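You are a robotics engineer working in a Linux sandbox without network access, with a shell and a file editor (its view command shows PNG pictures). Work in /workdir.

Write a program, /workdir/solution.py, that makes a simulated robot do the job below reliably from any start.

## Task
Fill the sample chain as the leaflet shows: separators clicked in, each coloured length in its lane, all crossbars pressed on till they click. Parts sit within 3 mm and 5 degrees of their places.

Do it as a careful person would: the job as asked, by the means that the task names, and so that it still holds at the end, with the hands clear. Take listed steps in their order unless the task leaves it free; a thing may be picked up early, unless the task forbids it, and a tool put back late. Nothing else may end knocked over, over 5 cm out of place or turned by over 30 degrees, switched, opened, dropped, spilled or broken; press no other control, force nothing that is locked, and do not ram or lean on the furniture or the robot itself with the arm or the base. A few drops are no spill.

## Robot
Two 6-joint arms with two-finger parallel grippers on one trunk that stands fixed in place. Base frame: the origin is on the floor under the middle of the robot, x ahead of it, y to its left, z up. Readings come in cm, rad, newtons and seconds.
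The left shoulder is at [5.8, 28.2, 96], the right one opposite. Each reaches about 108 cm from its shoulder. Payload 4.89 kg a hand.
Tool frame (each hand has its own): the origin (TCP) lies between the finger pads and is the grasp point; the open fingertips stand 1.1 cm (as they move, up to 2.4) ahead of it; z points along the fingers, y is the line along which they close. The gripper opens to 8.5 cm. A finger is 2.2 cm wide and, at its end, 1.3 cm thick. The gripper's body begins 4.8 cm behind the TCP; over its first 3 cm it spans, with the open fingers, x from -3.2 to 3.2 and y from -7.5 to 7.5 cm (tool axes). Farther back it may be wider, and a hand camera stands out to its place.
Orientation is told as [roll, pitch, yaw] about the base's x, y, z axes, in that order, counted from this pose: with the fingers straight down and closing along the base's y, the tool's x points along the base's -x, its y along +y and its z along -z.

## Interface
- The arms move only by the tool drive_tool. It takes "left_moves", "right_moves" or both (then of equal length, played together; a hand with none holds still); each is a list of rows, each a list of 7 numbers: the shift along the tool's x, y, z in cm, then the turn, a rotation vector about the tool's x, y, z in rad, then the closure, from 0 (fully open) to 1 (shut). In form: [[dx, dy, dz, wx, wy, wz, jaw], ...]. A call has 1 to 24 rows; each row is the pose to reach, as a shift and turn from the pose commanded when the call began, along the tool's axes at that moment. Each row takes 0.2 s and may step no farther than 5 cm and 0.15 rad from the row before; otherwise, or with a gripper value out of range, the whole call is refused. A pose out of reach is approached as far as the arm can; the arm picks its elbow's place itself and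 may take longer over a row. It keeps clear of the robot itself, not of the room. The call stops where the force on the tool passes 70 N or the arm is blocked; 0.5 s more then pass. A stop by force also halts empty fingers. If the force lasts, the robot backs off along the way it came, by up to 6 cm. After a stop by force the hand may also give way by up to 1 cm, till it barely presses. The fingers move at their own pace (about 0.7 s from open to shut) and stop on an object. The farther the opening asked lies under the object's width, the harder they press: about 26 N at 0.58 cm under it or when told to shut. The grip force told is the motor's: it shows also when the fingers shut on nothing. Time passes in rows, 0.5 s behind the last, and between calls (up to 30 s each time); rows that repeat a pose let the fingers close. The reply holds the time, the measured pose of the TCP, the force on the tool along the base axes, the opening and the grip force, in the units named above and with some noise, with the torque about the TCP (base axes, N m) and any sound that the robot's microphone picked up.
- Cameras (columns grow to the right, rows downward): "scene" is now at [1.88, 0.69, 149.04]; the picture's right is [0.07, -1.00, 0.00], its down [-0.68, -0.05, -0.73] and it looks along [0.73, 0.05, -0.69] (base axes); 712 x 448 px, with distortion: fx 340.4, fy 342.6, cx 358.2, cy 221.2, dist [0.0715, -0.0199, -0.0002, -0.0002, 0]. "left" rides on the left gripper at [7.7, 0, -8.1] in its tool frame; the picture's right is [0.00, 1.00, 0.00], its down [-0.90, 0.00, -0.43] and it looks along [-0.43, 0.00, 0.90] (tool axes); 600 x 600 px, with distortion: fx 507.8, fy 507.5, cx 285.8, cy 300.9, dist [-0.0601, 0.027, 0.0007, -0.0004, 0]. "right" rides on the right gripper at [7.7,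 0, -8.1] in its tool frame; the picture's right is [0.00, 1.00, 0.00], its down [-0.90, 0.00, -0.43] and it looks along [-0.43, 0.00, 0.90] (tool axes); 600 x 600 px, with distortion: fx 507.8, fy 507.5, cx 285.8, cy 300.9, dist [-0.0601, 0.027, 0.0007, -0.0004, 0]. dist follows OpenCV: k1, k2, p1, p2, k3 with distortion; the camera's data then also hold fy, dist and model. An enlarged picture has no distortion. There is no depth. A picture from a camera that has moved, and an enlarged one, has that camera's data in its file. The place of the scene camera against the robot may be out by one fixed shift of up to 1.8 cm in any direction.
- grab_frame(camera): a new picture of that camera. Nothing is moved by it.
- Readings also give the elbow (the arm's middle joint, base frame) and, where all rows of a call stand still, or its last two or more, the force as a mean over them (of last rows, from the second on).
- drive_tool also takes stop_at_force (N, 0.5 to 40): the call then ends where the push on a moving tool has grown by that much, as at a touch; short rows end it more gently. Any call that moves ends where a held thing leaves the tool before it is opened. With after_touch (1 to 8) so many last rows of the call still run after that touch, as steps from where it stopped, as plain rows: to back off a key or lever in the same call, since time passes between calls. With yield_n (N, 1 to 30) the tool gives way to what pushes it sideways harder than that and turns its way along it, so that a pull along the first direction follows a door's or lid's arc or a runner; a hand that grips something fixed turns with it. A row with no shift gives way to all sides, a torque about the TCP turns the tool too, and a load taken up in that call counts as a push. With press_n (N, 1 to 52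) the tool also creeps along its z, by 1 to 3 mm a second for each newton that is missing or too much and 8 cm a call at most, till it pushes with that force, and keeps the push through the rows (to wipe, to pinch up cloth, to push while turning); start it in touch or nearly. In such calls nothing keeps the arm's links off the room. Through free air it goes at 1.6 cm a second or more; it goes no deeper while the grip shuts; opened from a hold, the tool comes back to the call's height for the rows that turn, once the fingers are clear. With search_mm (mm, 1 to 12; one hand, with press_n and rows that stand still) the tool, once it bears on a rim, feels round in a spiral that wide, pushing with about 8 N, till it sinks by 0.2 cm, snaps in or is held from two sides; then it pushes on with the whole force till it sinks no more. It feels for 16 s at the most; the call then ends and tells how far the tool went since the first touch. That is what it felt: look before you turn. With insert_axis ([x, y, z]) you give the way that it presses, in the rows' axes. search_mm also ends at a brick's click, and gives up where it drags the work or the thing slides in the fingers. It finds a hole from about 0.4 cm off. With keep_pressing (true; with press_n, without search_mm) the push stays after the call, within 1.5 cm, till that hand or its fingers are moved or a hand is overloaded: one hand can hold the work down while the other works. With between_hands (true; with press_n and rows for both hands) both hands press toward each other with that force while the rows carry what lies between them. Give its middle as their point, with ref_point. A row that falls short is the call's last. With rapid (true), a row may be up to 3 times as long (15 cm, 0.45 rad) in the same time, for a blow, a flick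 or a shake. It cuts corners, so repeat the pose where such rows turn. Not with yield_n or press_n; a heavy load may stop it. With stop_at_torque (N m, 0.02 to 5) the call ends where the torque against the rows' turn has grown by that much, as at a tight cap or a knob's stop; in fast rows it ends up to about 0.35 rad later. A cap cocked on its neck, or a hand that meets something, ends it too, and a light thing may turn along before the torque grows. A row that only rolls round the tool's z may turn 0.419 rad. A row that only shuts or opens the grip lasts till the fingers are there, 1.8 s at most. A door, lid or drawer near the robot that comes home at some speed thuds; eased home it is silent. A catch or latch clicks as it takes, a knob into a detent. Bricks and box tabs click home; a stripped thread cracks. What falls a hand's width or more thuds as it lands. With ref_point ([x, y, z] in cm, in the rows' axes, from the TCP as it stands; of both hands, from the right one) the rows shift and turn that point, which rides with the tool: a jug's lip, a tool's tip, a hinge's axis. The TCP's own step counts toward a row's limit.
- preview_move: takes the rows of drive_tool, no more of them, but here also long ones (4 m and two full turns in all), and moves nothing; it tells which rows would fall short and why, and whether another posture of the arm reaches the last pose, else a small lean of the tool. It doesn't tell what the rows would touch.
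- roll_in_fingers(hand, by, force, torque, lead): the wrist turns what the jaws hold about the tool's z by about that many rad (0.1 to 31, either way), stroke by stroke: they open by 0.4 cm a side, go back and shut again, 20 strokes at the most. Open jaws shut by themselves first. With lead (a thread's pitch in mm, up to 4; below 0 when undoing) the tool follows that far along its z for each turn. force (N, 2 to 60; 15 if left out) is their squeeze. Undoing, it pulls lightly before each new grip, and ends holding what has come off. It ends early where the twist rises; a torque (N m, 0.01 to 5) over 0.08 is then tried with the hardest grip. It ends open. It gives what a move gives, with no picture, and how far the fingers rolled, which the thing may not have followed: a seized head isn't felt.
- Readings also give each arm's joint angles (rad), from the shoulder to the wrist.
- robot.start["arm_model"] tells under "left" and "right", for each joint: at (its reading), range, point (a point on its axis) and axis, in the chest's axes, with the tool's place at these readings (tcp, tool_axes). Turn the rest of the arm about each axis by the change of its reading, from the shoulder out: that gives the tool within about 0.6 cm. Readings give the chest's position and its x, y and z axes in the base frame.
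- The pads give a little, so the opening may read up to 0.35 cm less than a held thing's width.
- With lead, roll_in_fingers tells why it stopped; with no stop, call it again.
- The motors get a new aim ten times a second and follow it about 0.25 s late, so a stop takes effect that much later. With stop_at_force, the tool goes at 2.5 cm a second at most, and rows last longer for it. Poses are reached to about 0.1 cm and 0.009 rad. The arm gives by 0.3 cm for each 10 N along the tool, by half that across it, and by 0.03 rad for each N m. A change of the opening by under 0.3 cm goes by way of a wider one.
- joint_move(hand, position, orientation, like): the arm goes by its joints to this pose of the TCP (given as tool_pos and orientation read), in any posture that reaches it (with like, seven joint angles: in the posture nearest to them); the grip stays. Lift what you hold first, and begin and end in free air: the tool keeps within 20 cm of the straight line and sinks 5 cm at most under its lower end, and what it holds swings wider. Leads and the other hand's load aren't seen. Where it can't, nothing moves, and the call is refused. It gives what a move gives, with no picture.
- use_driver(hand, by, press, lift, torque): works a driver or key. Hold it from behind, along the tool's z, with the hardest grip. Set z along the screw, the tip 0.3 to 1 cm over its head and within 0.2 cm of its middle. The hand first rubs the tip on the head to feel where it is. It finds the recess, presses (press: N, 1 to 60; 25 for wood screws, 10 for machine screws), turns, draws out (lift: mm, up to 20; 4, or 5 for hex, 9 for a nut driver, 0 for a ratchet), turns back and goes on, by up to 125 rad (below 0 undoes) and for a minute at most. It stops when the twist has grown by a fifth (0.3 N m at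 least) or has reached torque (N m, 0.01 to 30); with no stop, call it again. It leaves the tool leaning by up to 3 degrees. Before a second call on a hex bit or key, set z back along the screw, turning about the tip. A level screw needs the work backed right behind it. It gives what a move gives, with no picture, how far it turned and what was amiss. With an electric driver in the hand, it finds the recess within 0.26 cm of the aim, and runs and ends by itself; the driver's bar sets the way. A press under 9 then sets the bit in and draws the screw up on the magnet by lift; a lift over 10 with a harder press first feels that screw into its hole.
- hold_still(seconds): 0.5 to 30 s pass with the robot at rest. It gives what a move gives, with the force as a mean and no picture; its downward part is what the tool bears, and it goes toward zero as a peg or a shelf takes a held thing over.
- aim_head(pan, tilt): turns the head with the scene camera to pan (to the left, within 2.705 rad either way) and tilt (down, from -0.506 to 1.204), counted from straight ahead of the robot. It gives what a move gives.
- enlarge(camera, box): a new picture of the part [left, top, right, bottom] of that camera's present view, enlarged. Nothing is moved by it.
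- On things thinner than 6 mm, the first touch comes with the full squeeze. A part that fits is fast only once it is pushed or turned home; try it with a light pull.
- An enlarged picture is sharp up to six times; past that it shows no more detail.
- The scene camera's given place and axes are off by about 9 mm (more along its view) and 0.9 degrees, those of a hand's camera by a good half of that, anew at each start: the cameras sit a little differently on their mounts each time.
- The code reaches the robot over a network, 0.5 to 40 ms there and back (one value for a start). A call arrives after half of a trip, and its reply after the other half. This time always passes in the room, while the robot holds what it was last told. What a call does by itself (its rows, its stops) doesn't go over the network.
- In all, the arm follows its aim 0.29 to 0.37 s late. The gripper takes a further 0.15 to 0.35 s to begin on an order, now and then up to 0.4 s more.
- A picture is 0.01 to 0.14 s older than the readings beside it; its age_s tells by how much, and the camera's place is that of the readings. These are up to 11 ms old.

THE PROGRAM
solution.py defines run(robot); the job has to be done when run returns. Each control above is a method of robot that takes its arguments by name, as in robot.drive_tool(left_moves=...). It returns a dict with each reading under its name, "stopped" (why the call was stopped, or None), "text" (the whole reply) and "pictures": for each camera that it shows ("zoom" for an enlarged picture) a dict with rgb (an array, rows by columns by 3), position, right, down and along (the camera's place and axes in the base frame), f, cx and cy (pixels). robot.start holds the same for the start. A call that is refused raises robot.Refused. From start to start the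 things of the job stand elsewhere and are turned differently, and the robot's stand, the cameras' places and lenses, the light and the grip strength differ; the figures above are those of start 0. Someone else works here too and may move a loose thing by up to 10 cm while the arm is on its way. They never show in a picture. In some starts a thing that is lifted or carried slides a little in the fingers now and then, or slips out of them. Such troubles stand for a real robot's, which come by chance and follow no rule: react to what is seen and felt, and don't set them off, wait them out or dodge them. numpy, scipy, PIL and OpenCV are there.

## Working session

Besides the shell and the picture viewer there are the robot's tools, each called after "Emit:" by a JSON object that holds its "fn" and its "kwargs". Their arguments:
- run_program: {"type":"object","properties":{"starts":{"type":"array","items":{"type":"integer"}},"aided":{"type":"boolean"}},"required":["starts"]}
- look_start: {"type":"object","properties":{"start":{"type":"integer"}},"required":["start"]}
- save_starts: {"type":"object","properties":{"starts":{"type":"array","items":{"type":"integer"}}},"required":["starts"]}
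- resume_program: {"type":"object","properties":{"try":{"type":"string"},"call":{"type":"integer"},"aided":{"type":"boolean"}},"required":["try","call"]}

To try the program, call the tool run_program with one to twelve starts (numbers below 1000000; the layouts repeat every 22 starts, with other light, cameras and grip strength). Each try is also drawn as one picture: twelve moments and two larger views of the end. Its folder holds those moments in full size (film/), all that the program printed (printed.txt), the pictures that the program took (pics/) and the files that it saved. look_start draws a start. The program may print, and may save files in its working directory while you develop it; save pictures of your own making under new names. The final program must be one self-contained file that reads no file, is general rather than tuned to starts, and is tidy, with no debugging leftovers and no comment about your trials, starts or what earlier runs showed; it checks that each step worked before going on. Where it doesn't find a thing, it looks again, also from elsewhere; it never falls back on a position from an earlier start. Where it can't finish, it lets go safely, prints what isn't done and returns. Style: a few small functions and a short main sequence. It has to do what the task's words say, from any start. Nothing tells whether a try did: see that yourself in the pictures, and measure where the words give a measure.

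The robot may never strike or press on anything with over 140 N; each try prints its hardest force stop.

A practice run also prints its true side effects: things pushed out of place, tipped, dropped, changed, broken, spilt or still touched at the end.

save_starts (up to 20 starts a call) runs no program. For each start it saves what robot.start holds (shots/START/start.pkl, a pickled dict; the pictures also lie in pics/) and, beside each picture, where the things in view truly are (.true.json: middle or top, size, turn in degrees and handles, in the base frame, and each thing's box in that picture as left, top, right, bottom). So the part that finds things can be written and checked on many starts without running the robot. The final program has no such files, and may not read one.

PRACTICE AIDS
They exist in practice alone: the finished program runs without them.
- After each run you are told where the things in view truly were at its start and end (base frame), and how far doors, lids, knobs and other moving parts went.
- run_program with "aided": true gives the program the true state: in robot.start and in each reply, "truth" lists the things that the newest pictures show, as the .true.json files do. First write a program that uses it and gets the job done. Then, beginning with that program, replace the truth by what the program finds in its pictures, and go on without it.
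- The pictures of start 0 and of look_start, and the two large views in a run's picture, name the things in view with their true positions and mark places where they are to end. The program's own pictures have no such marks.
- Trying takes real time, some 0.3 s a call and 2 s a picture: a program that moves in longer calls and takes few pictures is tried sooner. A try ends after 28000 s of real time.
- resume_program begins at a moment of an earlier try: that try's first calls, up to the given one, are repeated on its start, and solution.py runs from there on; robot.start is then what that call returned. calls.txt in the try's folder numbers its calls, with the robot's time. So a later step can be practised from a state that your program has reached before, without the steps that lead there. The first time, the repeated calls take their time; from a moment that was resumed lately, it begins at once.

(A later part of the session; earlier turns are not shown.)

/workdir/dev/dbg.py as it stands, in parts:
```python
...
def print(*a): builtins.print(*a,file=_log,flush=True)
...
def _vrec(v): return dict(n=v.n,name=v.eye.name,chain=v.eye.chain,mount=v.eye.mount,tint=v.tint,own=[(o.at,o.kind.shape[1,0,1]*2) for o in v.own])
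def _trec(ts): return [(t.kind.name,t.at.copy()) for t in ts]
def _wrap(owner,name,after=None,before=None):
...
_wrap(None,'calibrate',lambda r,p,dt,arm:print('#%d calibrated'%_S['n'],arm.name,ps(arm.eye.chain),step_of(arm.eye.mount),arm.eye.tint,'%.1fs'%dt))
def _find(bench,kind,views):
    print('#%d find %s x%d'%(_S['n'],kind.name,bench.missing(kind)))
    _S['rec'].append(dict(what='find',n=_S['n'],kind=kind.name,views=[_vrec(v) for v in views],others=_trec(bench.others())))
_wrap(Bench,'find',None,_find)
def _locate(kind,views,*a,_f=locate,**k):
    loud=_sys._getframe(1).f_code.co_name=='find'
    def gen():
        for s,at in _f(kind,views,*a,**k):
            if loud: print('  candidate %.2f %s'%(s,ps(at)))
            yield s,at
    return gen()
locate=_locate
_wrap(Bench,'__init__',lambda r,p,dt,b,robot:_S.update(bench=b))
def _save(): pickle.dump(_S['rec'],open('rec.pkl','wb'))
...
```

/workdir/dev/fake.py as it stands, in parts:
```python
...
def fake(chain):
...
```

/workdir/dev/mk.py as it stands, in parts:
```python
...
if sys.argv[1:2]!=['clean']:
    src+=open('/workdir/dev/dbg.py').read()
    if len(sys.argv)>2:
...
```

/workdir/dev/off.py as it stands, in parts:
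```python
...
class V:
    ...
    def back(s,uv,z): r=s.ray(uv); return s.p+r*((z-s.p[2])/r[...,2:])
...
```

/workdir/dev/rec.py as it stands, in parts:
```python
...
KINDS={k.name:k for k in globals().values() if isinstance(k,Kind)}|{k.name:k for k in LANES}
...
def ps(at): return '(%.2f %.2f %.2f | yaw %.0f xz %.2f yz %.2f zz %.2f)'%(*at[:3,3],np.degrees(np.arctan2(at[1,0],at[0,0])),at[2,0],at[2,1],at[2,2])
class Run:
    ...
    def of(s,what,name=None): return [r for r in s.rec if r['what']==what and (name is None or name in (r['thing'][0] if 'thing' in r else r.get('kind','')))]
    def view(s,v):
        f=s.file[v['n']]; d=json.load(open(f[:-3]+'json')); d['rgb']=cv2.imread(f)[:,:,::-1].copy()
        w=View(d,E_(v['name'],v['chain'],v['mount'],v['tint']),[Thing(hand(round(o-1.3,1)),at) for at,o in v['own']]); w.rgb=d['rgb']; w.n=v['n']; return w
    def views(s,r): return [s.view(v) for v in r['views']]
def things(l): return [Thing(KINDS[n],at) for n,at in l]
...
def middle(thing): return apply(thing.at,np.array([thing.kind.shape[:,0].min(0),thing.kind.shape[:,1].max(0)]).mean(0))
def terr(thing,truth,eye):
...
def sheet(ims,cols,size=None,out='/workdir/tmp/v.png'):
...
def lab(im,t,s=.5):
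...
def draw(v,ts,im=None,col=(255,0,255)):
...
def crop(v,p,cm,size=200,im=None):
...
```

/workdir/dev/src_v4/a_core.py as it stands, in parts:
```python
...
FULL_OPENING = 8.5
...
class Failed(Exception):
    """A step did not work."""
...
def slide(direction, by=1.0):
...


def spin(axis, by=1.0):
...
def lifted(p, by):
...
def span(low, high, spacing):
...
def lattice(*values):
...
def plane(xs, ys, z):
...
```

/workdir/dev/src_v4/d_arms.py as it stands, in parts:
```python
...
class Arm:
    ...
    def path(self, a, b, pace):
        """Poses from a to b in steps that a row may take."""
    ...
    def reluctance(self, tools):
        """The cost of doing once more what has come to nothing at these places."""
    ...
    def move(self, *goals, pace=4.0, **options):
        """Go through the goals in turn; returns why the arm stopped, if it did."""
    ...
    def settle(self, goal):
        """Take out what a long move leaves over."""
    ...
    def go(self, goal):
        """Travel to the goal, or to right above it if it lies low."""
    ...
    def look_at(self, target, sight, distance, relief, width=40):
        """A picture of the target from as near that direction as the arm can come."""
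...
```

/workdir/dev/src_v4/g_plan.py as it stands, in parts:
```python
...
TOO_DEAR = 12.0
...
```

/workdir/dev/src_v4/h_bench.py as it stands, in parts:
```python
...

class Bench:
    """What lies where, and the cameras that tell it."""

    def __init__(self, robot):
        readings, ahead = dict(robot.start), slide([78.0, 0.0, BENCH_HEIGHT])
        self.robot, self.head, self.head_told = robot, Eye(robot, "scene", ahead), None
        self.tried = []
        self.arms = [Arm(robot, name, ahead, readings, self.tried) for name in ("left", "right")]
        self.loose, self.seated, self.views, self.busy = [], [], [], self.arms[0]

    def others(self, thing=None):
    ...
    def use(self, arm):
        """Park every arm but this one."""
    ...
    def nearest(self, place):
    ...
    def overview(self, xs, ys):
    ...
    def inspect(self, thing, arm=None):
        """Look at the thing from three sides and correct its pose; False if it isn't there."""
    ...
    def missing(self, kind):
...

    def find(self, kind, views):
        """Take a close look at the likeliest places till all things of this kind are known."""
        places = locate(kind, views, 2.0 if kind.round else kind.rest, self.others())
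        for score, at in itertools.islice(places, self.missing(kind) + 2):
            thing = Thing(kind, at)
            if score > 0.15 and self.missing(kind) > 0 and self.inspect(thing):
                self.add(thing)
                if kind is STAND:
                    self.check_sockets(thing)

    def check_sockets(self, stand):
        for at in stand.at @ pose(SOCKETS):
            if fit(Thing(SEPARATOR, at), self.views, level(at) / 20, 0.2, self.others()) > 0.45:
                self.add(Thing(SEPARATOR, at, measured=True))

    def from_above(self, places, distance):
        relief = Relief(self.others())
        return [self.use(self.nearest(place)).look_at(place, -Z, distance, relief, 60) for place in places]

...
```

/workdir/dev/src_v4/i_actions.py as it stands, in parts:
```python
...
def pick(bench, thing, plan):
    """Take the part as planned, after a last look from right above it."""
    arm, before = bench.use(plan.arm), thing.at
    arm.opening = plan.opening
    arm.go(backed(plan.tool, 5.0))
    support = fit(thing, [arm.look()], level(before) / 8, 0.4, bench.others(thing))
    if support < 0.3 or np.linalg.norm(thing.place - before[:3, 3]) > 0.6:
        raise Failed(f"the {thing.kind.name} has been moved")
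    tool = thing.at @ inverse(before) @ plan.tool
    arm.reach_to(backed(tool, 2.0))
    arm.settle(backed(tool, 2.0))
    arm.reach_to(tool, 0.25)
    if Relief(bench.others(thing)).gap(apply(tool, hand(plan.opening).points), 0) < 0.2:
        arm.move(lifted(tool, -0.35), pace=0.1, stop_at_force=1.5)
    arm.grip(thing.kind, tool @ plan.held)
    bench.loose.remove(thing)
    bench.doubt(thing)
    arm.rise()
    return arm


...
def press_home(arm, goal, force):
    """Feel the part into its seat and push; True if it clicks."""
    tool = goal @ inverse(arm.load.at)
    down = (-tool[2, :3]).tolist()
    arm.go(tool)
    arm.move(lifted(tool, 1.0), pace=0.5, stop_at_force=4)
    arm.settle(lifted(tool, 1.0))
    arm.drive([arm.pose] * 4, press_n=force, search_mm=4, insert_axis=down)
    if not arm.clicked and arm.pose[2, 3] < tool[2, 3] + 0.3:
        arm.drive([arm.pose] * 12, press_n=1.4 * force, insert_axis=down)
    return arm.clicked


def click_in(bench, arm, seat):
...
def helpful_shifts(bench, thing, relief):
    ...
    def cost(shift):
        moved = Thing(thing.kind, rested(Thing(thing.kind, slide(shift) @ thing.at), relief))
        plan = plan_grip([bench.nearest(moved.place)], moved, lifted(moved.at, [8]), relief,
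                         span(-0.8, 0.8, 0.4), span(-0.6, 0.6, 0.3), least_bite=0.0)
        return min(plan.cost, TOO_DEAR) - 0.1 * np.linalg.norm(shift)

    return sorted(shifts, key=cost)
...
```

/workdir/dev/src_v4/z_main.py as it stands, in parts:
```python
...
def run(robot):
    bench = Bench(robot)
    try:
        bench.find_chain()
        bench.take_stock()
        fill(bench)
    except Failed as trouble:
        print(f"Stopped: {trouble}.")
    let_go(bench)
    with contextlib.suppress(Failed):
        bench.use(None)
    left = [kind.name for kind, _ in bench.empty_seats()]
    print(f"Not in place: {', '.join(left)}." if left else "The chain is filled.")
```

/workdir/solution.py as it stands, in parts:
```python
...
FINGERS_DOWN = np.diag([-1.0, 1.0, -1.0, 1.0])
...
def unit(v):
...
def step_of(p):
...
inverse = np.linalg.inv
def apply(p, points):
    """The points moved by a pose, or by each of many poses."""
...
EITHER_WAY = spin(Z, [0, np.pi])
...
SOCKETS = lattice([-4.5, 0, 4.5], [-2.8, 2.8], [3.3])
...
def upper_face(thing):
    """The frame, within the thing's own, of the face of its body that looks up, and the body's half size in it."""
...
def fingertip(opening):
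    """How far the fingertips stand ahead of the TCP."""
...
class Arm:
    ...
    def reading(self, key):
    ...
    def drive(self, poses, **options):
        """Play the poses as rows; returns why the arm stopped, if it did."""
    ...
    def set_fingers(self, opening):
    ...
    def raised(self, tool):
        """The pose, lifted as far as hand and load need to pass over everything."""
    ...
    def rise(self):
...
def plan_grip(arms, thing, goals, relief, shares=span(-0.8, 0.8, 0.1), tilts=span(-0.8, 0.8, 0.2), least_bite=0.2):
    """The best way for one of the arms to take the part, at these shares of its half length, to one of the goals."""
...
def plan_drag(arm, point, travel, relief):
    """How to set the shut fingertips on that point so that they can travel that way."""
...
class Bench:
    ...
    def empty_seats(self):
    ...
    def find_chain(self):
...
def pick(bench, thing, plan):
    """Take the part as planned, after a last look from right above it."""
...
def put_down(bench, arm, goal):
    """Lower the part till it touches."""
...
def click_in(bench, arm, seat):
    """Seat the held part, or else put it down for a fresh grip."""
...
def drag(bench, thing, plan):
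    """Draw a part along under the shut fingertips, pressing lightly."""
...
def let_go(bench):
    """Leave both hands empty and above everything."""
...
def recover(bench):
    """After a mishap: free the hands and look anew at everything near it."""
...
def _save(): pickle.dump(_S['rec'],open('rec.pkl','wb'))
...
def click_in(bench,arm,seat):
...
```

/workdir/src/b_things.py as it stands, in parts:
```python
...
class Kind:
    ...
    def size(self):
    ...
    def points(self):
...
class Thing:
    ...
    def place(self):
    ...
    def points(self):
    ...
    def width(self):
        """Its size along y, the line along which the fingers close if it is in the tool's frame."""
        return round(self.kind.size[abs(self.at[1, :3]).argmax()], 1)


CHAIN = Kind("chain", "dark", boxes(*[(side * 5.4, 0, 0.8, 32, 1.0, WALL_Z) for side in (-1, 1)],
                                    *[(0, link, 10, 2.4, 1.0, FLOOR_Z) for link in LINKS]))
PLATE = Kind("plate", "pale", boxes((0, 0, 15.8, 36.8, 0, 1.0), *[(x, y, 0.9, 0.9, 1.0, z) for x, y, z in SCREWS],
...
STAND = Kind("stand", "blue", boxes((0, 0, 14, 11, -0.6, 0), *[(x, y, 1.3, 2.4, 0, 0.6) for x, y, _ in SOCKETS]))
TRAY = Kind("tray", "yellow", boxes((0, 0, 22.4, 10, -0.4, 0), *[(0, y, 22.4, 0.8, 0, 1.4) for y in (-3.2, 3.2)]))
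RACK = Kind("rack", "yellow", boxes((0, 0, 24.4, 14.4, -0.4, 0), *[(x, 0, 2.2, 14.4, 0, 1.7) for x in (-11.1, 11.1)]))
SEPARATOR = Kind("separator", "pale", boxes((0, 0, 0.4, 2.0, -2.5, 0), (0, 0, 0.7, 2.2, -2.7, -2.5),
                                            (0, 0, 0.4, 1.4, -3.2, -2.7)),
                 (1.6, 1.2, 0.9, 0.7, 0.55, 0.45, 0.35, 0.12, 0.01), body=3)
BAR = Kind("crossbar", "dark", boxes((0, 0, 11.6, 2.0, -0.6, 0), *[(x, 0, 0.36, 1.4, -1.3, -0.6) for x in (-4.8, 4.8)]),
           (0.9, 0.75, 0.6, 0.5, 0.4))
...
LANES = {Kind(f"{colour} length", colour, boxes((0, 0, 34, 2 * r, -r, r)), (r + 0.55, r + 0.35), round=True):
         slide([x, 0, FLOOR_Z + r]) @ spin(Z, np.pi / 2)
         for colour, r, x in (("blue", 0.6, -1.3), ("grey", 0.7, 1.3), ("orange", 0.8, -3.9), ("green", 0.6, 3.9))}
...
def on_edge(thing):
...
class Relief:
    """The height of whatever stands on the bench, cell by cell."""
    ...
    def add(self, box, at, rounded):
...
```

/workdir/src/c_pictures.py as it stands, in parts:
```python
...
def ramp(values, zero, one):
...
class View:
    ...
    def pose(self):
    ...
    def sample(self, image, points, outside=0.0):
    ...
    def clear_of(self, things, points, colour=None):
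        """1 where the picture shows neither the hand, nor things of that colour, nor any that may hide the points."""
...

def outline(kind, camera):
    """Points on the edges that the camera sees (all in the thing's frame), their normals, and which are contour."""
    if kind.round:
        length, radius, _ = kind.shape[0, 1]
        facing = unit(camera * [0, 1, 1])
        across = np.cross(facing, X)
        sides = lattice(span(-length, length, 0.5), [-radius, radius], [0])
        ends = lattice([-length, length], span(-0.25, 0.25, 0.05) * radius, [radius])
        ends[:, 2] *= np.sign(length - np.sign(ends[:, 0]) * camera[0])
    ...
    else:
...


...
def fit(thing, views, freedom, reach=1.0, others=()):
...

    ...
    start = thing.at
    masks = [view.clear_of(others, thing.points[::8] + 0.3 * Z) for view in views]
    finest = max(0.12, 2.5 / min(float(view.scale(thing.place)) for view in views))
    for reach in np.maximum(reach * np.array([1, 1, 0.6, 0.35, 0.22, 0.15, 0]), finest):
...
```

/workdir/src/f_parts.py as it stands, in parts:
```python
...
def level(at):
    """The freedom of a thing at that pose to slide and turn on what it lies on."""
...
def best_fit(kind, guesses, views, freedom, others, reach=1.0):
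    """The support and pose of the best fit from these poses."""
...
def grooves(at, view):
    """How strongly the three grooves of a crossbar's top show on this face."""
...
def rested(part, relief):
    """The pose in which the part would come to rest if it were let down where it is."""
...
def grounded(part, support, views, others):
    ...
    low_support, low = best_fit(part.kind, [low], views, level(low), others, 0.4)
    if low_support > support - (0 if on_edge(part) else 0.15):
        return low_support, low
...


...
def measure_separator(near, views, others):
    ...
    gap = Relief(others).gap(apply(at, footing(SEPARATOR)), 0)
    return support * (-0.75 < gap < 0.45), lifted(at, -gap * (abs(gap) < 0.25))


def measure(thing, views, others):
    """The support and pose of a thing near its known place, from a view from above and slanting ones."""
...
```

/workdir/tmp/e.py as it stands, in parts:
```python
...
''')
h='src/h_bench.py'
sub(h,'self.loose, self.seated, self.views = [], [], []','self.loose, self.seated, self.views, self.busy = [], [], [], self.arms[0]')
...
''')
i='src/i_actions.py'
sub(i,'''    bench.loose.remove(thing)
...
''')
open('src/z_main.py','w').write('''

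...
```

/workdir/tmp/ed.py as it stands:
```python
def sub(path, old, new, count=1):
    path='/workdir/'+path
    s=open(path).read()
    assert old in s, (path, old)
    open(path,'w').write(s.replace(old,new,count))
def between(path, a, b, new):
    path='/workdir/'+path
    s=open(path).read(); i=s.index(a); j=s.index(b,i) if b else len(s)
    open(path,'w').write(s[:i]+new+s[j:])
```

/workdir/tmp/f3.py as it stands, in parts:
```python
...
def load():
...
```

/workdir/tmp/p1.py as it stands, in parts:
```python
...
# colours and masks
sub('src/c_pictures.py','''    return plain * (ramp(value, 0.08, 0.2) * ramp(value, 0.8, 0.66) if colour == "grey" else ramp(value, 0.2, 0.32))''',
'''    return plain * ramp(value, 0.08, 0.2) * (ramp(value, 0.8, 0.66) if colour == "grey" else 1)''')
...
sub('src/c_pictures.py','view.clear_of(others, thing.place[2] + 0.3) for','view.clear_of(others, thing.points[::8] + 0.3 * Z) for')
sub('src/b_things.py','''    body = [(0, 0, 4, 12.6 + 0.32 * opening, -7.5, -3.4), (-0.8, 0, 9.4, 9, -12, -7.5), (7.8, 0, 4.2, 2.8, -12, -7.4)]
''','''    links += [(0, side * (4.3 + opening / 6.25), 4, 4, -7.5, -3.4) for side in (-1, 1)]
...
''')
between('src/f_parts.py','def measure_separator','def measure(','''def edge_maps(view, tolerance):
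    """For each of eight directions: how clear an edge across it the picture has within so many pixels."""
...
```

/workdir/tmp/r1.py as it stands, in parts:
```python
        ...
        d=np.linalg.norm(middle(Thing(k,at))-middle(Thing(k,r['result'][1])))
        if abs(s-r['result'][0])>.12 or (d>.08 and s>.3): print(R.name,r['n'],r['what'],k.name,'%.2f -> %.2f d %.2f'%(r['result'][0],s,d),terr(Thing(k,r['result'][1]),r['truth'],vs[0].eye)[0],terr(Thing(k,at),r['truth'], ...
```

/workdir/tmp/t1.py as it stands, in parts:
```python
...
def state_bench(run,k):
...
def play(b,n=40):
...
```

```bash
cd /workdir; cat > tmp/s3.py <<'E'
exec(open('/workdir/dev/rec.py').read())
ims=[]
for name,n,cm in eval(sys.argv[1]):
    R=Run(name); r=next(r for r in R.rec if r['n']==n and r['what'] in('pick','measure')); vs=R.views(r); O=things(r['others']); k=KINDS[r['thing'][0]]
    t=Thing(k,r['result'][1]); print(name,n,'old',r['result'][0],ps(t.at),terr(t,r['truth'],vs[0].eye))
    if r['what']=='measure': s,at=measure(Thing(k,r['thing'][1]),vs,O); t=Thing(k,at); print('  new',s,ps(at),[round(grooves(max((at,at@slide(Z,-.6)@spin(X,np.pi)),key=lambda p:p[2,2]),v),3) for v in vs])
    for v in vs:
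        m=v.clear_of(O,t.points[::8]+.3*Z); ims.append(lab(crop(v,middle(t),cm,300,draw(v,[t],np.uint8(v.rgb*(0.6+0.4*m[...,None])))),'%s %d'%(name[9:],n)))
sheet(ims,5)
E
python3 tmp/s3.py "[('018_start14',311,40),('018_start14',121,16),('018_start7',463,12),('018_start7',244,10)]" | cut -c1-330; grep -B12 -A3 "#311 pick" runs/018_start14/log.txt | cut -c1-220
```

```text
018_start14 311 old 0.4166666666666667 (15.60 2.73 0.78 | yaw 84 xz -0.00 yz -0.00 zz 1.00) (array([ 0.09,  0.13, -1.42]), {'name': 'orange servo cable sample', 'centre': [94.0, 12.8, 76.2], 'size': [34.0, 1.6, 1.6], 'yaw': -96.0, 'tilt': 23, 'foot_top_z': [75.2, 77.2]})
018_start14 121 old 0.8010268016836571 (6.33 -32.54 2.40 | yaw 96 xz 0.00 yz -0.00 zz 1.00) (array([-0.03, -0.08,  0.05]), {'name': 'crossbar', 'centre': [84.9, -22.5, 75.7], 'size': [2.0, 11.6, 1.3], 'yaw': 6.0, 'tilt': 0, 'foot_top_z': [75.1, 76.4]})
  new 0.8071048980560178 (6.33 -32.54 1.80 | yaw 96 xz 0.00 yz 0.00 zz -1.00) [0.089, 0.085, 0.093]
018_start7 463 old 0.7994082965888083 (10.96 -2.00 1.09 | yaw 3 xz 0.00 yz 1.00 zz -0.05) (array([ 0.02, -0.03,  0.06]), {'name': 'separator', 'centre': [84.4, 14.5, 75.1], 'size': [2.2, 0.7, 3.2], 'yaw': 92.0, 'tilt': 92, 'foot_top_z': [73.9, 76.2]})
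018_start7 244 old 1.0000000000000002 (-6.59 37.13 0.17 | yaw -57 xz -0.95 yz -0.00 zz -0.31) (array([-0.02,  0.02, -0.04]), {'name': 'separator', 'centre': [67.8, 50.9, 74.7], 'size': [2.2, 0.7, 3.2], 'yaw': 34.0, 'tilt': 108, 'foot_top_z': [73.8, 75.5]})
  new 0.9801980198019803 (-6.59 37.13 0.45 | yaw -52 xz -0.98 yz -0.02 zz -0.20) [0.0, 0.0, 0.001]
#278 t553 real 505 cpu 60 rss 237 ADVANCE blue length [-1.3  0.   2.2] seated 7
 #285 measure l blue length sup 0.98 (-1.24 -0.03 2.18 | yaw 90 xz -0.00 yz 0.00 zz 1.00) moved 0.07 2.4s T:err [-0.03  0.16 -0.02] yaw -90.0 tilt 23
#285 t566 real 521 cpu 63 rss 237 ADVANCE blue length [-1.3  0.   2.2] seated 7
#285 t566 real 521 cpu 63 rss 237 ADVANCE orange length [-3.9  0.   2.4] seated 8
 #285 PICK left green length cost 2.55 open 2.6 toolz [ 0.2  -0.02 -0.98] held [ 0.   -0.    1.87] -> (3.90 0.00 5.90 | yaw 90 xz 0.00 yz 0.00 zz 1.00) from (12.12 3.15 1.95 | yaw 84 xz -0.00 yz 0.00 zz 1.00) tooly [ 0.9
  #288 pick fit green length sup 1.00 step [-0.    0.01 -0.    0.    0.   -0.  ] T:err [-0.01  0.12 -0.05] yaw -96.0 tilt 0
   #294 grip w 1.19 tool [11.74  3.2   3.82] held [-0.   -0.03  1.9 ]
#302 t595 real 545 cpu 65 rss 237 ADVANCE orange length [-3.9  0.   2.4] seated 8
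 #309 measure l green length sup 0.86 (4.02 0.03 2.18 | yaw 90 xz -0.00 yz -0.00 zz 1.00) moved 0.12 2.2s T:err [ 0.02  0.15 -0.02] yaw -90.0 tilt 23
#309 t608 real 563 cpu 68 rss 237 ADVANCE orange length [-3.9  0.   2.4] seated 8
#309 t608 real 563 cpu 68 rss 237 ADVANCE orange length [-3.9  0.   2.4] seated 9
 #309 PICK left orange length cost 9.00 open 2.1 toolz [-0. -0. -1.] held [13.5   0.    1.87] -> (-5.00 40.00 0.80 | yaw 90 xz 0.00 yz 0.00 zz 1.00) from (15.58 2.74 0.78 | yaw 84 xz -0.00 yz -0.00 zz 1.00) tooly [-0.99 
  #311 pick fit orange length sup 0.42 step [ 0.   -0.02  0.    0.   -0.   -0.  ] T:err [ 0.09  0.13 -1.42] yaw -96.0 tilt 23
   #317 grip w 1.52 tool [16.99 16.2   2.57] held [13.54 -0.06  1.79]
 #318 put_down
   #321 t643 l {'stop_at_force': 1.5} at [-4.97 53.52  2.42] load [-5.02 39.99  0.63] F [ 1.  -1.1  0. ] w 1.52 None stopped in row 11 (left hand): the force on the tool changed by as much as was asked; the commanded pos
```

View /workdir/tmp/v.png

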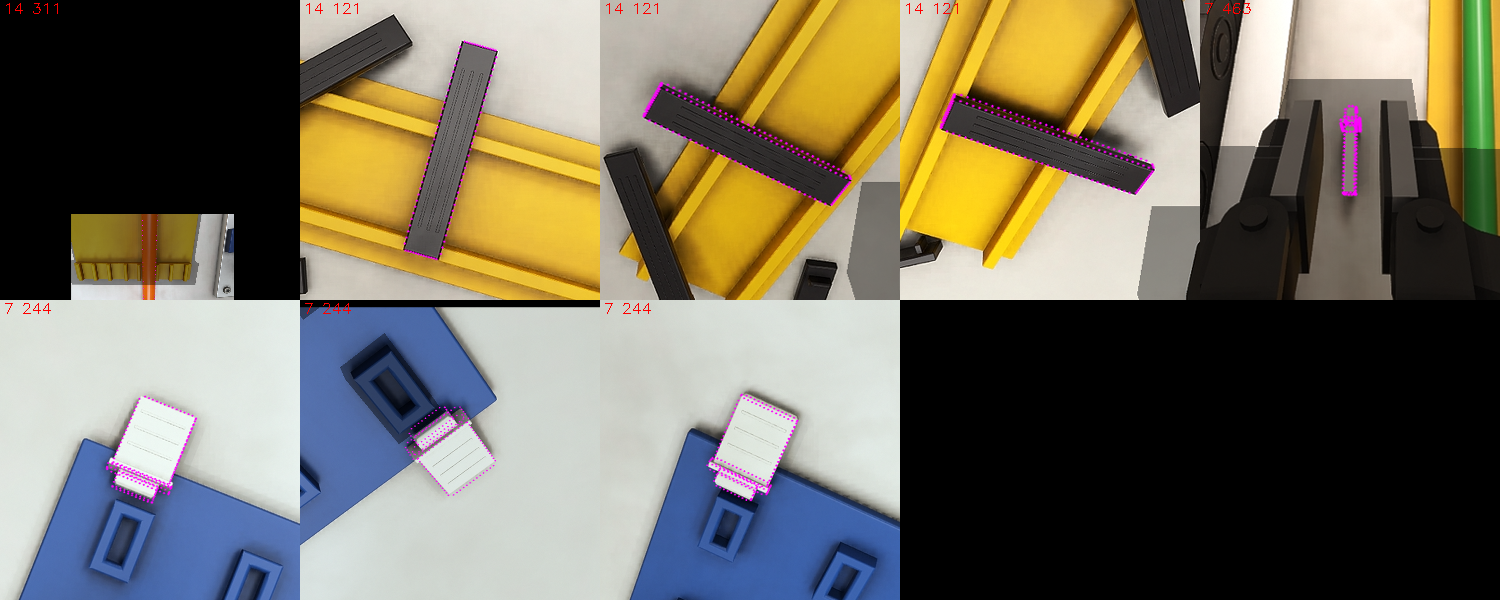

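```bash
cd /workdir; sed -i 's/hand(round(o-1.3,1))/hand(round(o,1))/' dev/rec.py; cat > tmp/p2.py <<'E'
import sys; sys.path.insert(0,'/workdir/tmp')
from ed import *
sub('src/c_pictures.py','''    masks = [view.clear_of(others, thing.points[::8] + 0.3 * Z) for view in views]
''','''    masks = [view.clear_of(others, thing.points * [1, 1, 0] + Z * thing.points[:, 2].max()) for view in views]
''')
E
python3 tmp/p2.py; grep -n -E "orange|Trying|rack" runs/018_start14/log.txt | head -12 | cut -c1-200
cat > tmp/d1.py <<'E'
exec(open('/workdir/dev/rec.py').read())
R=Run('018_start14')
_g=grounded
def grounded(part,support,views,others):
    low = rested(part, Relief(others)); ls, l2 = best_fit(part.kind, [low], views, level(low), others, 0.4)
    print('  free %.2f'%support,ps(part.at),'rested',ps(low),'%.2f'%ls,ps(l2)); return _g(part,support,views,others)
for r in R.of('measure'):
    if (r['thing'][0].startswith('orange') and r['n']<311) or r['n']==121:
        vs=R.views(r); print(r['n'],r['thing'][0],[v.pose[:3,2] for v in vs]); s,at=measure(things([r['thing']])[0],vs,things(r['others']))
E
python3 tmp/d1.py
```

```text
13:#50 find orange length x1
15: #56 measure l orange length sup 0.82 (15.58 2.74 0.78 | yaw 84 xz -0.00 yz -0.00 zz 1.00) moved 1.29 2.9s T:err [-0.13  0.13 -1.42] yaw -96.0 tilt 0
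34:#70 find rack x1
36: #78 measure r rack sup 0.21 (6.83 -32.72 0.40 | yaw 6 xz 0.00 yz -0.00 zz 1.00) moved 1.81 0.4s T:none
57:#134 find rack x1
59: #141 measure l rack sup 0.70 (17.48 2.51 0.40 | yaw 84 xz 0.00 yz 0.00 zz 1.00) moved 0.03 0.4s T:err [0.07 0.11 0.05] yaw -96.0 tilt 0
107:#285 t566 real 521 cpu 63 rss 237 ADVANCE orange length [-3.9  0.   2.4] seated 8
111:#302 t595 real 545 cpu 65 rss 237 ADVANCE orange length [-3.9  0.   2.4] seated 8
113:#309 t608 real 563 cpu 68 rss 237 ADVANCE orange length [-3.9  0.   2.4] seated 8
114:#309 t608 real 563 cpu 68 rss 237 ADVANCE orange length [-3.9  0.   2.4] seated 9
115: #309 PICK left orange length cost 9.00 open 2.1 toolz [-0. -0. -1.] held [13.5   0.    1.87] -> (-5.00 40.00 0.80 | yaw 90 xz 0.00 yz 0.00 zz 1.00) from (15.58 2.74 0.78 | yaw 84 xz -0.00 yz -0.0
116:  #311 pick fit orange length sup 0.42 step [ 0.   -0.02  0.    0.   -0.   -0.  ] T:err [ 0.09  0.13 -1.42] yaw -96.0 tilt 23
56 orange length [array([-0.01,  0.  , -1.  ]), array([-0.2 , -0.22, -0.96]), array([ 0.55,  0.15, -0.83])]
  free 0.95 (15.67 2.73 2.13 | yaw 84 xz -0.00 yz 0.00 zz 1.00) rested (15.67 2.74 0.78 | yaw 84 xz 0.00 yz 0.00 zz 1.00) 0.81 (15.59 2.74 0.78 | yaw 84 xz -0.00 yz -0.00 zz 1.00)
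121 crossbar [array([-0.  , -0.01, -1.  ]), array([-0.36, -0.24, -0.9 ]), array([ 0.5 ,  0.27, -0.82])]
  free 0.84 (6.33 -32.57 2.45 | yaw 96 xz 0.01 yz -0.00 zz 1.00) rested (6.33 -32.57 2.40 | yaw 96 xz 0.00 yz -0.00 zz 1.00) 0.80 (6.33 -32.54 2.40 | yaw 96 xz 0.00 yz -0.00 zz 1.00)
```

```bash
cd /workdir; cat > tmp/p2.py <<'E'
import sys; sys.path.insert(0,'/workdir/tmp')
from ed import *
sub('src/f_parts.py','''    if low_support > support - (0 if on_edge(part) else 0.15):''','''    alike = abs(low[2, 3] - part.place[2]) < 0.7 and not on_edge(part)
    if low_support > support - 0.15 * alike:''')
sub('tmp/r1.py',"if abs(s-r['result'][0])>.12 or (d>.08 and s>.3):","if (s-r['result'][0]<-.12 and s<.6) or (d>.15 and s>.3) or (s>.3>r['result'][0]):")
E
python3 tmp/p2.py; (python3 tmp/r1.py 18 0 > tmp/a.out &  python3 tmp/r1.py 18 1 > tmp/b.out; wait); cat tmp/a.out tmp/b.out | grep -v "pick separator 0.[01]" | cut -c1-150; (python3 tmp/f4.py 0 > tmp/a.out &  python3 tmp/f4.py 1 > tmp/b.out; wait); cat tmp/a.out tmp/b.out | grep -E "BAD|empty 0.[5-9]"; cat tmp/a.out tmp/b.out | awk '{print $8}' | sort | head -8 | tr '\n' ' '
```

```text
018_start4 118 measure crossbar 0.13 -> 0.00 d 10.28 [ 2.55 12.58  0.19] [11.13  6.93  0.72]
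018_start7 614 pick separator 0.20 -> 0.97 d 0.03 [-0.03  0.01 -0.04] [-0.01 -0.02 -0.04]
018_start9 88 measure rack 0.51 -> 0.50 d 0.22 [-0.03  0.14  0.05] [-0.05 -0.08  0.05]
018_start3 312 measure green length 0.91 -> 0.99 d 0.19 [-0.09 -0.07 -0.02] [-0.01 -0.08  0.16]
018_start6 130 measure crossbar 0.79 -> 0.60 d 0.02 [ 0.02 -0.1   0.04] [ 0.03 -0.1   0.02]
018_start8 133 measure crossbar 0.67 -> 0.81 d 0.17 [-0.05 -0.09 -0.07] [-0.03 -0.1   0.1 ]
018_start14 56 measure orange length 0.82 -> 0.95 d 1.36 [-0.13  0.13 -1.42] [-0.04  0.13 -0.07]
018_start14 141 measure rack 0.70 -> 0.49 d 0.00 [0.07 0.11 0.05] [0.07 0.11 0.05]
1 236 tilt 0 got 1 sup 0.75 err [-0.03 -0.06 -0.03] diff 0.11 2.3s empty 0.52 
1 298 tilt 106 got 105 sup 0.82 err [-0.05 -0.02 -0.03] diff 0.21 2.7s empty 0.58 
1 397 tilt 94 got 94 sup 0.84 err [-0.04 -0.03  0.01] diff 0.08 2.6s empty 0.58 
6 289 tilt 94 got 93 sup 0.94 err [-0.06  0.02 -0.  ] diff 0.16 2.6s empty 0.62 
6 326 tilt 94 got 94 sup 0.80 err [ 0.02 -0.05 -0.01] diff 0.34 2.8s empty 0.50 
9 262 tilt 0 got 0 sup 0.78 err [ 0.02 -0.01 -0.05] diff 0.16 3.2s empty 0.63 
1 284 tilt 94 got 94 sup 0.81 err [ 0.04 -0.09 -0.05] diff 0.12 2.5s empty 0.56 
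1 328 tilt 94 got 93 sup 0.83 err [ 0.   -0.06 -0.01] diff 0.08 3.0s empty 0.55 
6 309 tilt 94 got 93 sup 0.95 err [-0.11  0.07  0.01] diff 0.19 2.7s empty 0.59 
9 305 tilt 80 got 81 sup 0.81 err [ 0.05 -0.07  0.01] diff 0.18 3.2s empty 0.60 
0.70 0.74 0.75 0.76 0.77 0.77 0.78 0.78 
```

```bash
cd /workdir; cat > tmp/p2.py <<'E'
import sys; sys.path.insert(0,'/workdir/tmp')
from ed import *
sub('src/f_parts.py','return support * (-0.75 < gap < 0.45),','return 0.75 * support * (-0.75 < gap < 0.45),')
sub('src/c_pictures.py','''def outline(kind, camera):''','''def detail(view, place):
    """Points of the bench round that place, and the picture laid on them without its broad shades."""
    grid = place + plane(span(-22, 22, 0.1), span(-22, 22, 0.1), 1.2)
    patch = view.sample(view.colours.mean(2), grid, 1.0)
    return grid, patch - cv2.GaussianBlur(patch, (0, 0), 8)


def changes(view, place, before, explained):
    """Yield where a separator may have come since the earlier detail of this view, each with its score."""
    (grid, now), near = detail(view, place), np.ones((3, 3), np.uint8)
    change = ramp(np.maximum(now - cv2.dilate(before, near), cv2.erode(before, near) - now), 0.015, 0.06)
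    mask = view.sample(view.clear_of(explained, [place - Z]), grid) * (grid[..., 0] > -15)
    score = 2 * cv2.GaussianBlur(change * cv2.erode(mask, near, iterations=4), (0, 0), 10)
    while score.max() > 0:
        cell = np.unravel_index(score.argmax(), score.shape)
        yield float(score[cell]), slide(grid[cell] - SEPARATOR.middle)
        score[np.linalg.norm(grid - grid[cell], axis=-1) < 3.0] = 0


def outline(kind, camera):''')
between('src/h_bench.py','    def find(self','    def check_sockets','''    def find(self, kind, places):
        """Take a close look at the likeliest places till all things of this kind are known."""
        for score, at in itertools.islice(places, self.missing(kind) + 2):
            thing = Thing(kind, at)
            if score > 0.15 and self.missing(kind) > 0 and self.inspect(thing):
                self.add(thing)
                if kind is STAND:
                    self.check_sockets(thing)

''')
between('src/h_bench.py','    def from_above',None,'''    def from_above(self, place):
        return self.use(self.nearest(place)).look_at(place * [1, 1, 0], -Z, 43, Relief(self.others()), 60)

    def survey(self):
        """Note how the bench looks from above, to tell later where a separator has fallen."""
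        self.at_first = [Thing(thing.kind, thing.at) for thing in self.loose]
        for place in OVERLOOKS:
            view = self.from_above(place)
            self.surveyed.append((place, self.busy, self.busy.pose, detail(view, place)[1]))

    def find_fallen(self, near):
        """Look again from where the survey was made, nearest first, till all separators are known."""
        for place, arm, tool, before in sorted(self.surveyed, key=lambda item: np.linalg.norm(item[0] - near)):
            if self.missing(SEPARATOR) > 0:
                self.use(arm).opening = FULL_OPENING
                arm.go(tool)
                arm.settle(tool)
                both = self.at_first + self.loose + self.seated
                moved = [thing for thing in both if sum(thing.lies_like(other) for other in both) < 2]
                self.find(SEPARATOR, changes(arm.look(), place, before, moved))

    def take_stock(self, near=None):
        """Find the things that aren't known: near that place, then from the head, then from above all over."""
        looks = [lambda: [self.overview([-14, 36], ys) for ys in ((-66, -16), (-27, 27), (16, 66))],
                 lambda: [self.from_above(place) for place in OVERLOOKS]]
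        if near is not None:
            looks.insert(0, lambda: [self.from_above(near)])
        for look in map(functools.cache, looks):
            for kind in (*LANES, STAND, RACK, TRAY, BAR):
                if self.missing(kind) > 0:
                    self.find(kind, locate(kind, look(), 2.0 if kind.round else kind.rest, self.others()))
        self.find_fallen(near)
''')
sub('src/h_bench.py','''class Bench:''','''OVERLOOKS = lattice([6], span(-44, 44, 22), [0])


class Bench:''')
sub('src/h_bench.py','''        self.tried = []
''','''        self.tried, self.at_first, self.surveyed = [], [], []
''')
sub('src/b_things.py','''        return round(self.kind.size[abs(self.at[1, :3]).argmax()], 1)
''','''        return round(self.kind.size[abs(self.at[1, :3]).argmax()], 1)

    def lies_like(self, other):
        return self.kind is other.kind and cdist(self.points[::7], other.points).min(1).max() < 0.5
''')
sub('src/z_main.py','''        bench.take_stock()
''','''        bench.take_stock()
        bench.survey()
''')
sub('src/i_actions.py','''    if support < 0.3 or np.linalg.norm(thing.place - before[:3, 3]) > 0.6:
        raise Failed(f"the {thing.kind.name} has been moved")
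''','''    if support < 0.3 or np.linalg.norm(thing.place - before[:3, 3]) > 0.6:
        thing.at = before
        if not arm.reluctance(plan.tool[None]):
            bench.tried.append(plan.tool[:3, 3])
            raise Failed(f"the {thing.kind.name} has been moved")
''')
sub('src/i_actions.py','''        return min(plan.cost, TOO_DEAR) - 0.1 * np.linalg.norm(shift)
''','''        far = np.linalg.norm(moved.place - bench.nearest(moved.place).base)
        return min(plan.cost, TOO_DEAR) - 0.1 * np.linalg.norm(shift) + 0.2 * max(far, 90)
''')
sub('src/i_actions.py','''    """Feel the part into its seat and push; True if it clicks."""''','''    """Feel the part into its seat and push; True if it clicks, or is fast under a light pull."""''')
sub('src/i_actions.py','''    return arm.clicked

''','''    if arm.clicked or arm.pose[2, 3] > tool[2, 3] + 0.15:
        return arm.clicked
    arm.move(lifted(arm.pose, 0.2), pace=0.1)
    return bool(arm.move(lifted(arm.pose, 0.6), pace=0.1, stop_at_force=5))

''')
sub('dev/dbg.py','''def _find(bench,kind,views):
    print('#%d find %s x%d'%(_S['n'],kind.name,bench.missing(kind)))
    _S['rec'].append(dict(what='find',n=_S['n'],kind=kind.name,views=[_vrec(v) for v in views],others=_trec(bench.others())))
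_wrap(Bench,'find',None,_find)
def _locate(kind,views,*a,_f=locate,**k):
    loud=_sys._getframe(1).f_code.co_name=='find'
    def gen():
        for s,at in _f(kind,views,*a,**k):
            if loud: print('  candidate %.2f %s'%(s,ps(at)))
            yield s,at
    return gen()
locate=_locate
''','''def _find(bench,kind,places,_f=Bench.find):
    print('#%d find %s x%d'%(_S['n'],kind.name,bench.missing(kind)))
    def gen():
        for s,at in places:
            print('  candidate %.2f %s'%(s,ps(at))); yield s,at
    _f(bench,kind,gen())
Bench.find=_find
def _loc(kind,views,height,known=(),area=None):
    if area is None: _S['rec'].append(dict(what='find',n=_S['n'],kind=kind.name,views=[_vrec(v) for v in views],others=_trec(known)))
_wrap(None,'locate',None,_loc)
_wrap(None,'changes',None,lambda view,place,before,moved:_S['rec'].append(dict(what='changes',n=_S['n'],place=place,views=[_vrec(view)],others=_trec(moved),known=_trec(_S['bench'].others()),truth=_S['robot'].truth)))
_wrap(None,'detail',None,lambda view,place:_S['rec'].append(dict(what='detail',n=_S['n'],place=place,views=[_vrec(view)])))
''')
E
python3 tmp/p2.py; python3 - <<'E'
import pickle
exec(open('/workdir/dev/fake.py').read())
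st=[r for r in pickle.load(open('/workdir/runs/018_start3/rec.pkl','rb')) if r['what']=='state']
k=[i for i,r in enumerate(st) if r['n']==581]; print(k)
b=fake(st[0]['cal']['left'][0]); print([a.base for a in b.arms]); print([np.linalg.norm(np.array([26.6,-15.8,1])-a.base) for a in b.arms])
E
grep -n -E "crossbar" runs/018_start3/log.txt | grep -v ADVANCE | grep -E "measure|DRAG" | cut -c1-170
```

```text
[32]
[array([-72.66,  36.82,  22.04]), array([-72.39, -47.18,  22.04])]
[np.float64(114.29589896284948), np.float64(105.95077378729776)]
47: #107 measure r crossbar sup 0.81 (-8.69 -42.24 -0.01 | yaw 116 xz 0.00 yz 0.00 zz -1.00) moved 1.63 2.2s T:err [-0.11  0.05  0.04] yaw -153.0 tilt 180
49: #115 measure r crossbar sup 0.51 (-4.37 -19.65 0.65 | yaw 169 xz 0.05 yz 0.43 zz -0.90) moved 0.92 2.2s T:err [-0.13 -0.24  0.43] yaw -101.0 tilt 19
51: #122 measure r crossbar sup 0.84 (2.47 -40.91 1.83 | yaw 65 xz 0.11 yz 0.00 zz 0.99) moved 0.65 2.3s T:err [-0.01  0.05 -0.02] yaw 155.0 tilt 7
53: #130 measure r crossbar sup 0.82 (27.24 -15.49 1.27 | yaw 93 xz -0.00 yz -0.00 zz 1.00) moved 0.46 2.6s T:err [-0.09  0.03  0.02] yaw 3.0 tilt 0
55: #137 measure r crossbar sup 0.70 (10.10 -25.89 2.07 | yaw 64 xz -0.16 yz -0.09 zz 0.98) moved 1.13 2.4s T:err [-0.02  0.    0.03] yaw 155.0 tilt 11
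176: #545 measure l crossbar sup 0.92 (-4.93 -23.95 -0.01 | yaw 180 xz 0.00 yz 0.00 zz -1.00) moved 0.92 4.1s T:err [ 0.03 -0.09  0.04] yaw -90.0 tilt 180
187: #581 DRAG right crossbar at (26.64 -15.84 3.81 | yaw -150 xz -0.64 yz 0.00 zz -0.76) by [3.6 0.  0. ]
194: #603 measure r crossbar sup 0.79 (29.07 -15.67 1.27 | yaw 93 xz 0.00 yz -0.00 zz 1.00) moved 0.18 2.3s T:err [0.03 0.05 0.02] yaw 3.0 tilt 0
```

```bash
cd /workdir; cat > tmp/t2.py <<'E'
exec(open('/workdir/tmp/t1.py').read().split("if __name__")[0])
play(state_bench('018_start3',32),8)
E
python3 tmp/t2.py | cut -c1-220
```

```text
  DRAG right crossbar (27.2 -15.5 1.3 | yaw 93 xz -0.00 yz -0.00 zz 1.00) tool (26.6 -15.8 3.8 | yaw -150 xz -0.64 yz 0.00 zz -0.76) by [-3.12 -1.8   0.  ]
     2.8s
  DRAG right crossbar (24.1 -17.3 1.3 | yaw 93 xz 0.00 yz -0.00 zz 1.00) tool (23.5 -17.6 3.8 | yaw -150 xz -0.64 yz 0.00 zz -0.76) by [-3.12 -1.8   0.  ]
     2.7s
  PICK right crossbar (21.0 -19.1 1.3 | yaw 93 xz 0.00 yz -0.00 zz 1.00) cost 2.26 open 3.4 toolz [ 0.18  0.21 -0.96] held [0.33 0.   2.08] -> (0.0 -11.2 5.0 | yaw 180 xz 0.00 yz 0.00 zz 1.00)
DONE
```

```bash
cd /workdir; cat > dev/e15.py <<'E'

# ---- experiment: ways to lift a separator lying flat between the floor bars; then the finder on forced drops
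RNG=np.random.default_rng()
def loose_truth(eye,known):
    T=[(apply(inverse(eye.chain),t['centre'])*[1,1,0]+Z*(t['centre'][2]-74),t) for t in _S['robot'].truth if t['name']=='separator']
    return [(c,t) for c,t in T if all(np.linalg.norm(apply(k.at,-1.6*Z)-c)>0.7 for k in known if k.kind is SEPARATOR)]
def tipz(arm): return apply(arm.pose,Z*fingertip(float(arm.reading('grip_width'))))[2]
def down_tool(arm,point,along,w,roll=0.0):
    along=unit(along*[1,1,0]); T=slide(point)@spin(Z,np.arctan2(along[1],along[0])-np.pi/2)@spin(X,roll)@FINGERS_DOWN@slide(Z,-fingertip(w))
    return min(T@EITHER_WAY,key=arm.strain)
def feel(arm,tool,w,depth):
    arm.opening=w; arm.go(tool); arm.move(lifted(tool,0.9),pace=0.5,stop_at_force=3); arm.settle(lifted(tool,0.9))
    return arm.move(lifted(tool,-depth),pace=0.1,stop_at_force=1.5)
def probes(bench,arm,y):
    for w in RNG.permutation([0.3,0.8,1.1,1.4,1.7,2.0])[:3]:
        s=feel(arm,down_tool(arm,np.array([0,y,1.6]),Y,w),w,0.9); print('PROBE w %.1f read %.2f stop %d tipz %.2f y %.2f'%(w,arm.reading('grip_width'),bool(s),tipz(arm),arm.pose[1,3]-y)); arm.move(lifted(arm.pose,2.5),pace=1.0)
    arm.rise()
def trial(bench,arm,th,how):
    foot=apply(th.at,-2.6*Z); foot[2]=1.6
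    if how in('foot','footpress'): w=3.0; tool=down_tool(arm,foot+0.4*th.at[:3,2]*[1,1,0],th.at[:3,1],w)
    else: w=1.2; tool=down_tool(arm,foot,th.at[:3,2],w,{'ridge':0,'ridgeroll':0.08,'ridgepress':0}[how])
    s=feel(arm,tool,w,0.45); z0=tipz(arm); P=arm.pose; off=(P[:3,3]-tool[:3,3])[:2]
    if how.endswith('press'): arm.move(lifted(P,-0.12),lifted(P,-0.12)); P=lifted(P,-0.12)
    arm.opening=0.0; arm.drive([P]*2); w1=float(arm.reading('grip_width')); z1=tipz(arm); F=arm.reading('wrist_force')
    arm.move(lifted(P,1.5),pace=0.4); w2=float(arm.reading('grip_width'))
    s2=arm.move(lifted(P,4.0),lifted(P,7.0),lifted(P,4.0),pace=3); w3=float(arm.reading('grip_width')); arm.look()
    L=min(loose_truth(arm.eye,[]),key=lambda p:np.linalg.norm(p[0][:2]-foot[:2]),default=(np.zeros(3),{'tilt':-1}))
    print('TRIAL %s %s foot %s axis %s stop %d off %s tipz %.2f -> %.2f F %s w %.2f %.2f %.2f grip %.0f truth %s tilt %s %s'%(how,'UP' if L[0][2]>3.5 else 'no',foot[:2],th.at[:3,2],bool(s),off,z0,z1,F,w1,w2,w3,arm.reading('grip_force'),L[0],L[1]['tilt'],s2))
    arm.move(lifted(P,0.7),pace=0.6,stop_at_force=3); arm.move(lifted(P,0.1),pace=0.15,stop_at_force=2); arm.set_fingers(w+0.4); arm.move(lifted(P,2),pace=1); arm.rise()
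def gap_trials(bench):
    y=float(RNG.choice([-8.4,-2.8,2.8,8.4])); th=next(t for t in bench.loose if t.kind is SEPARATOR); side=RNG.choice([-1,1])
    goal=slide([-0.6*side,y,1.1])@spin(Z,RNG.uniform(-.15,.15))@spin(Y,0.3*side)@slide(Z,3.2)
    plan=plan_grip(bench.arms,th,goal@EITHER_WAY,Relief(bench.others(th)),[0],span(-0.4,0.4,0.2)); arm=pick(bench,th,plan); put_down(bench,arm,plan.goal); th=bench.loose[-1]
    th.at=slide([0.8*side,y,3.0]); probes(bench,arm,-y)
    for how in RNG.permutation(['foot','footpress','ridge','ridgeroll','ridgepress']):
        for k in range(4):
            if not bench.inspect(th,arm): print('not found'); return
            foot=apply(th.at,-2.6*Z)
            if how.startswith('foot') or abs(foot[0])<0.35: break
            p=plan_drag(arm,(th.at@upper_face(th)[0])[:3,3],-foot[0]*X,Relief(bench.others(th)))
            if not p.arm: print('no drag'); break
            drag(bench,th,p)
        if abs(th.at[2,2])>0.5: print('not flat'); return
        trial(bench,arm,th,how)
    bench.inspect(th,arm)
def drop_trials(bench):
    fallen=[]
    for k in range(5):
        stand=next(t for t in bench.loose if t.kind is STAND); S=apply(stand.at,SOCKETS)
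        ths=[t for t in bench.loose if t.kind is SEPARATOR and t.at[2,2]>.99 and cdist([t.place],S).min()<.5]
        if not ths: return
        seat=[s for kd,s in bench.empty_seats() if kd is SEPARATOR][RNG.integers(3)]
        plan,th=min(((plan_grip(bench.arms,t,seat@EITHER_WAY,Relief(bench.others(t)),[0],span(-0.4,0.4,0.2)),t) for t in ths),key=lambda p:p[0].cost)
        if not plan.arm: continue
        try:
            arm=pick(bench,th,plan)
            if k==1: click_in(bench,arm,seat); continue
            tool=plan.goal@inverse(arm.load.at); start=arm.raised(arm.pose); way=[start]+[arm.raised(p) for p in arm.path(start,arm.raised(tool),3.6)]; way+=way[-1:]*3
            j=int(RNG.integers(0,len(way)-3)); back=inverse(arm.pose); arm.load=None; arm.opening=3.0
            arm.readings.update(arm.robot.drive_tool(**{arm.name+'_moves':[[*step_of(back@p).tolist(),1.0 if i<j else 0.65] for i,p in enumerate(way[:j+3][:24])]}))
            print(' #%d forced drop row %d of %d at'%(_S['n'],j,len(way)-3),arm.pose[:3,3])
        except Failed as e: print('natural',e)
        n=_S['n']; recover(bench); bench.overview([-14,36],(-40,55)); eye=bench.arms[0].eye; L=loose_truth(eye,bench.others())
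        if bench.missing(SEPARATOR)>0 and not L: bench.from_above(np.zeros(3)); L=loose_truth(eye,bench.others())
        print('FINDER calls %d missing %d unknown'%(_S['n']-n,bench.missing(SEPARATOR)),[(c,t['tilt']) for c,t in L])
        for c,t in L[:bench.missing(SEPARATOR)]:
            th=Thing(SEPARATOR,slide(c+1.6*Z))
            if bench.inspect(th): bench.loose.append(th)
def experiment(robot):
    bench=Bench(robot); bench.find_chain(); bench.take_stock(); bench.survey(); _save()
    for part in (gap_trials,drop_trials):
        try: part(bench)
        except Failed as e: print('part failed',e); recover(bench)
        _save()
    let_go(bench)
E
python3 dev/mk.py dev/e15.py; python3 -m pyflakes solution.py 2>/dev/null | head
```

```text
1612 lines
```

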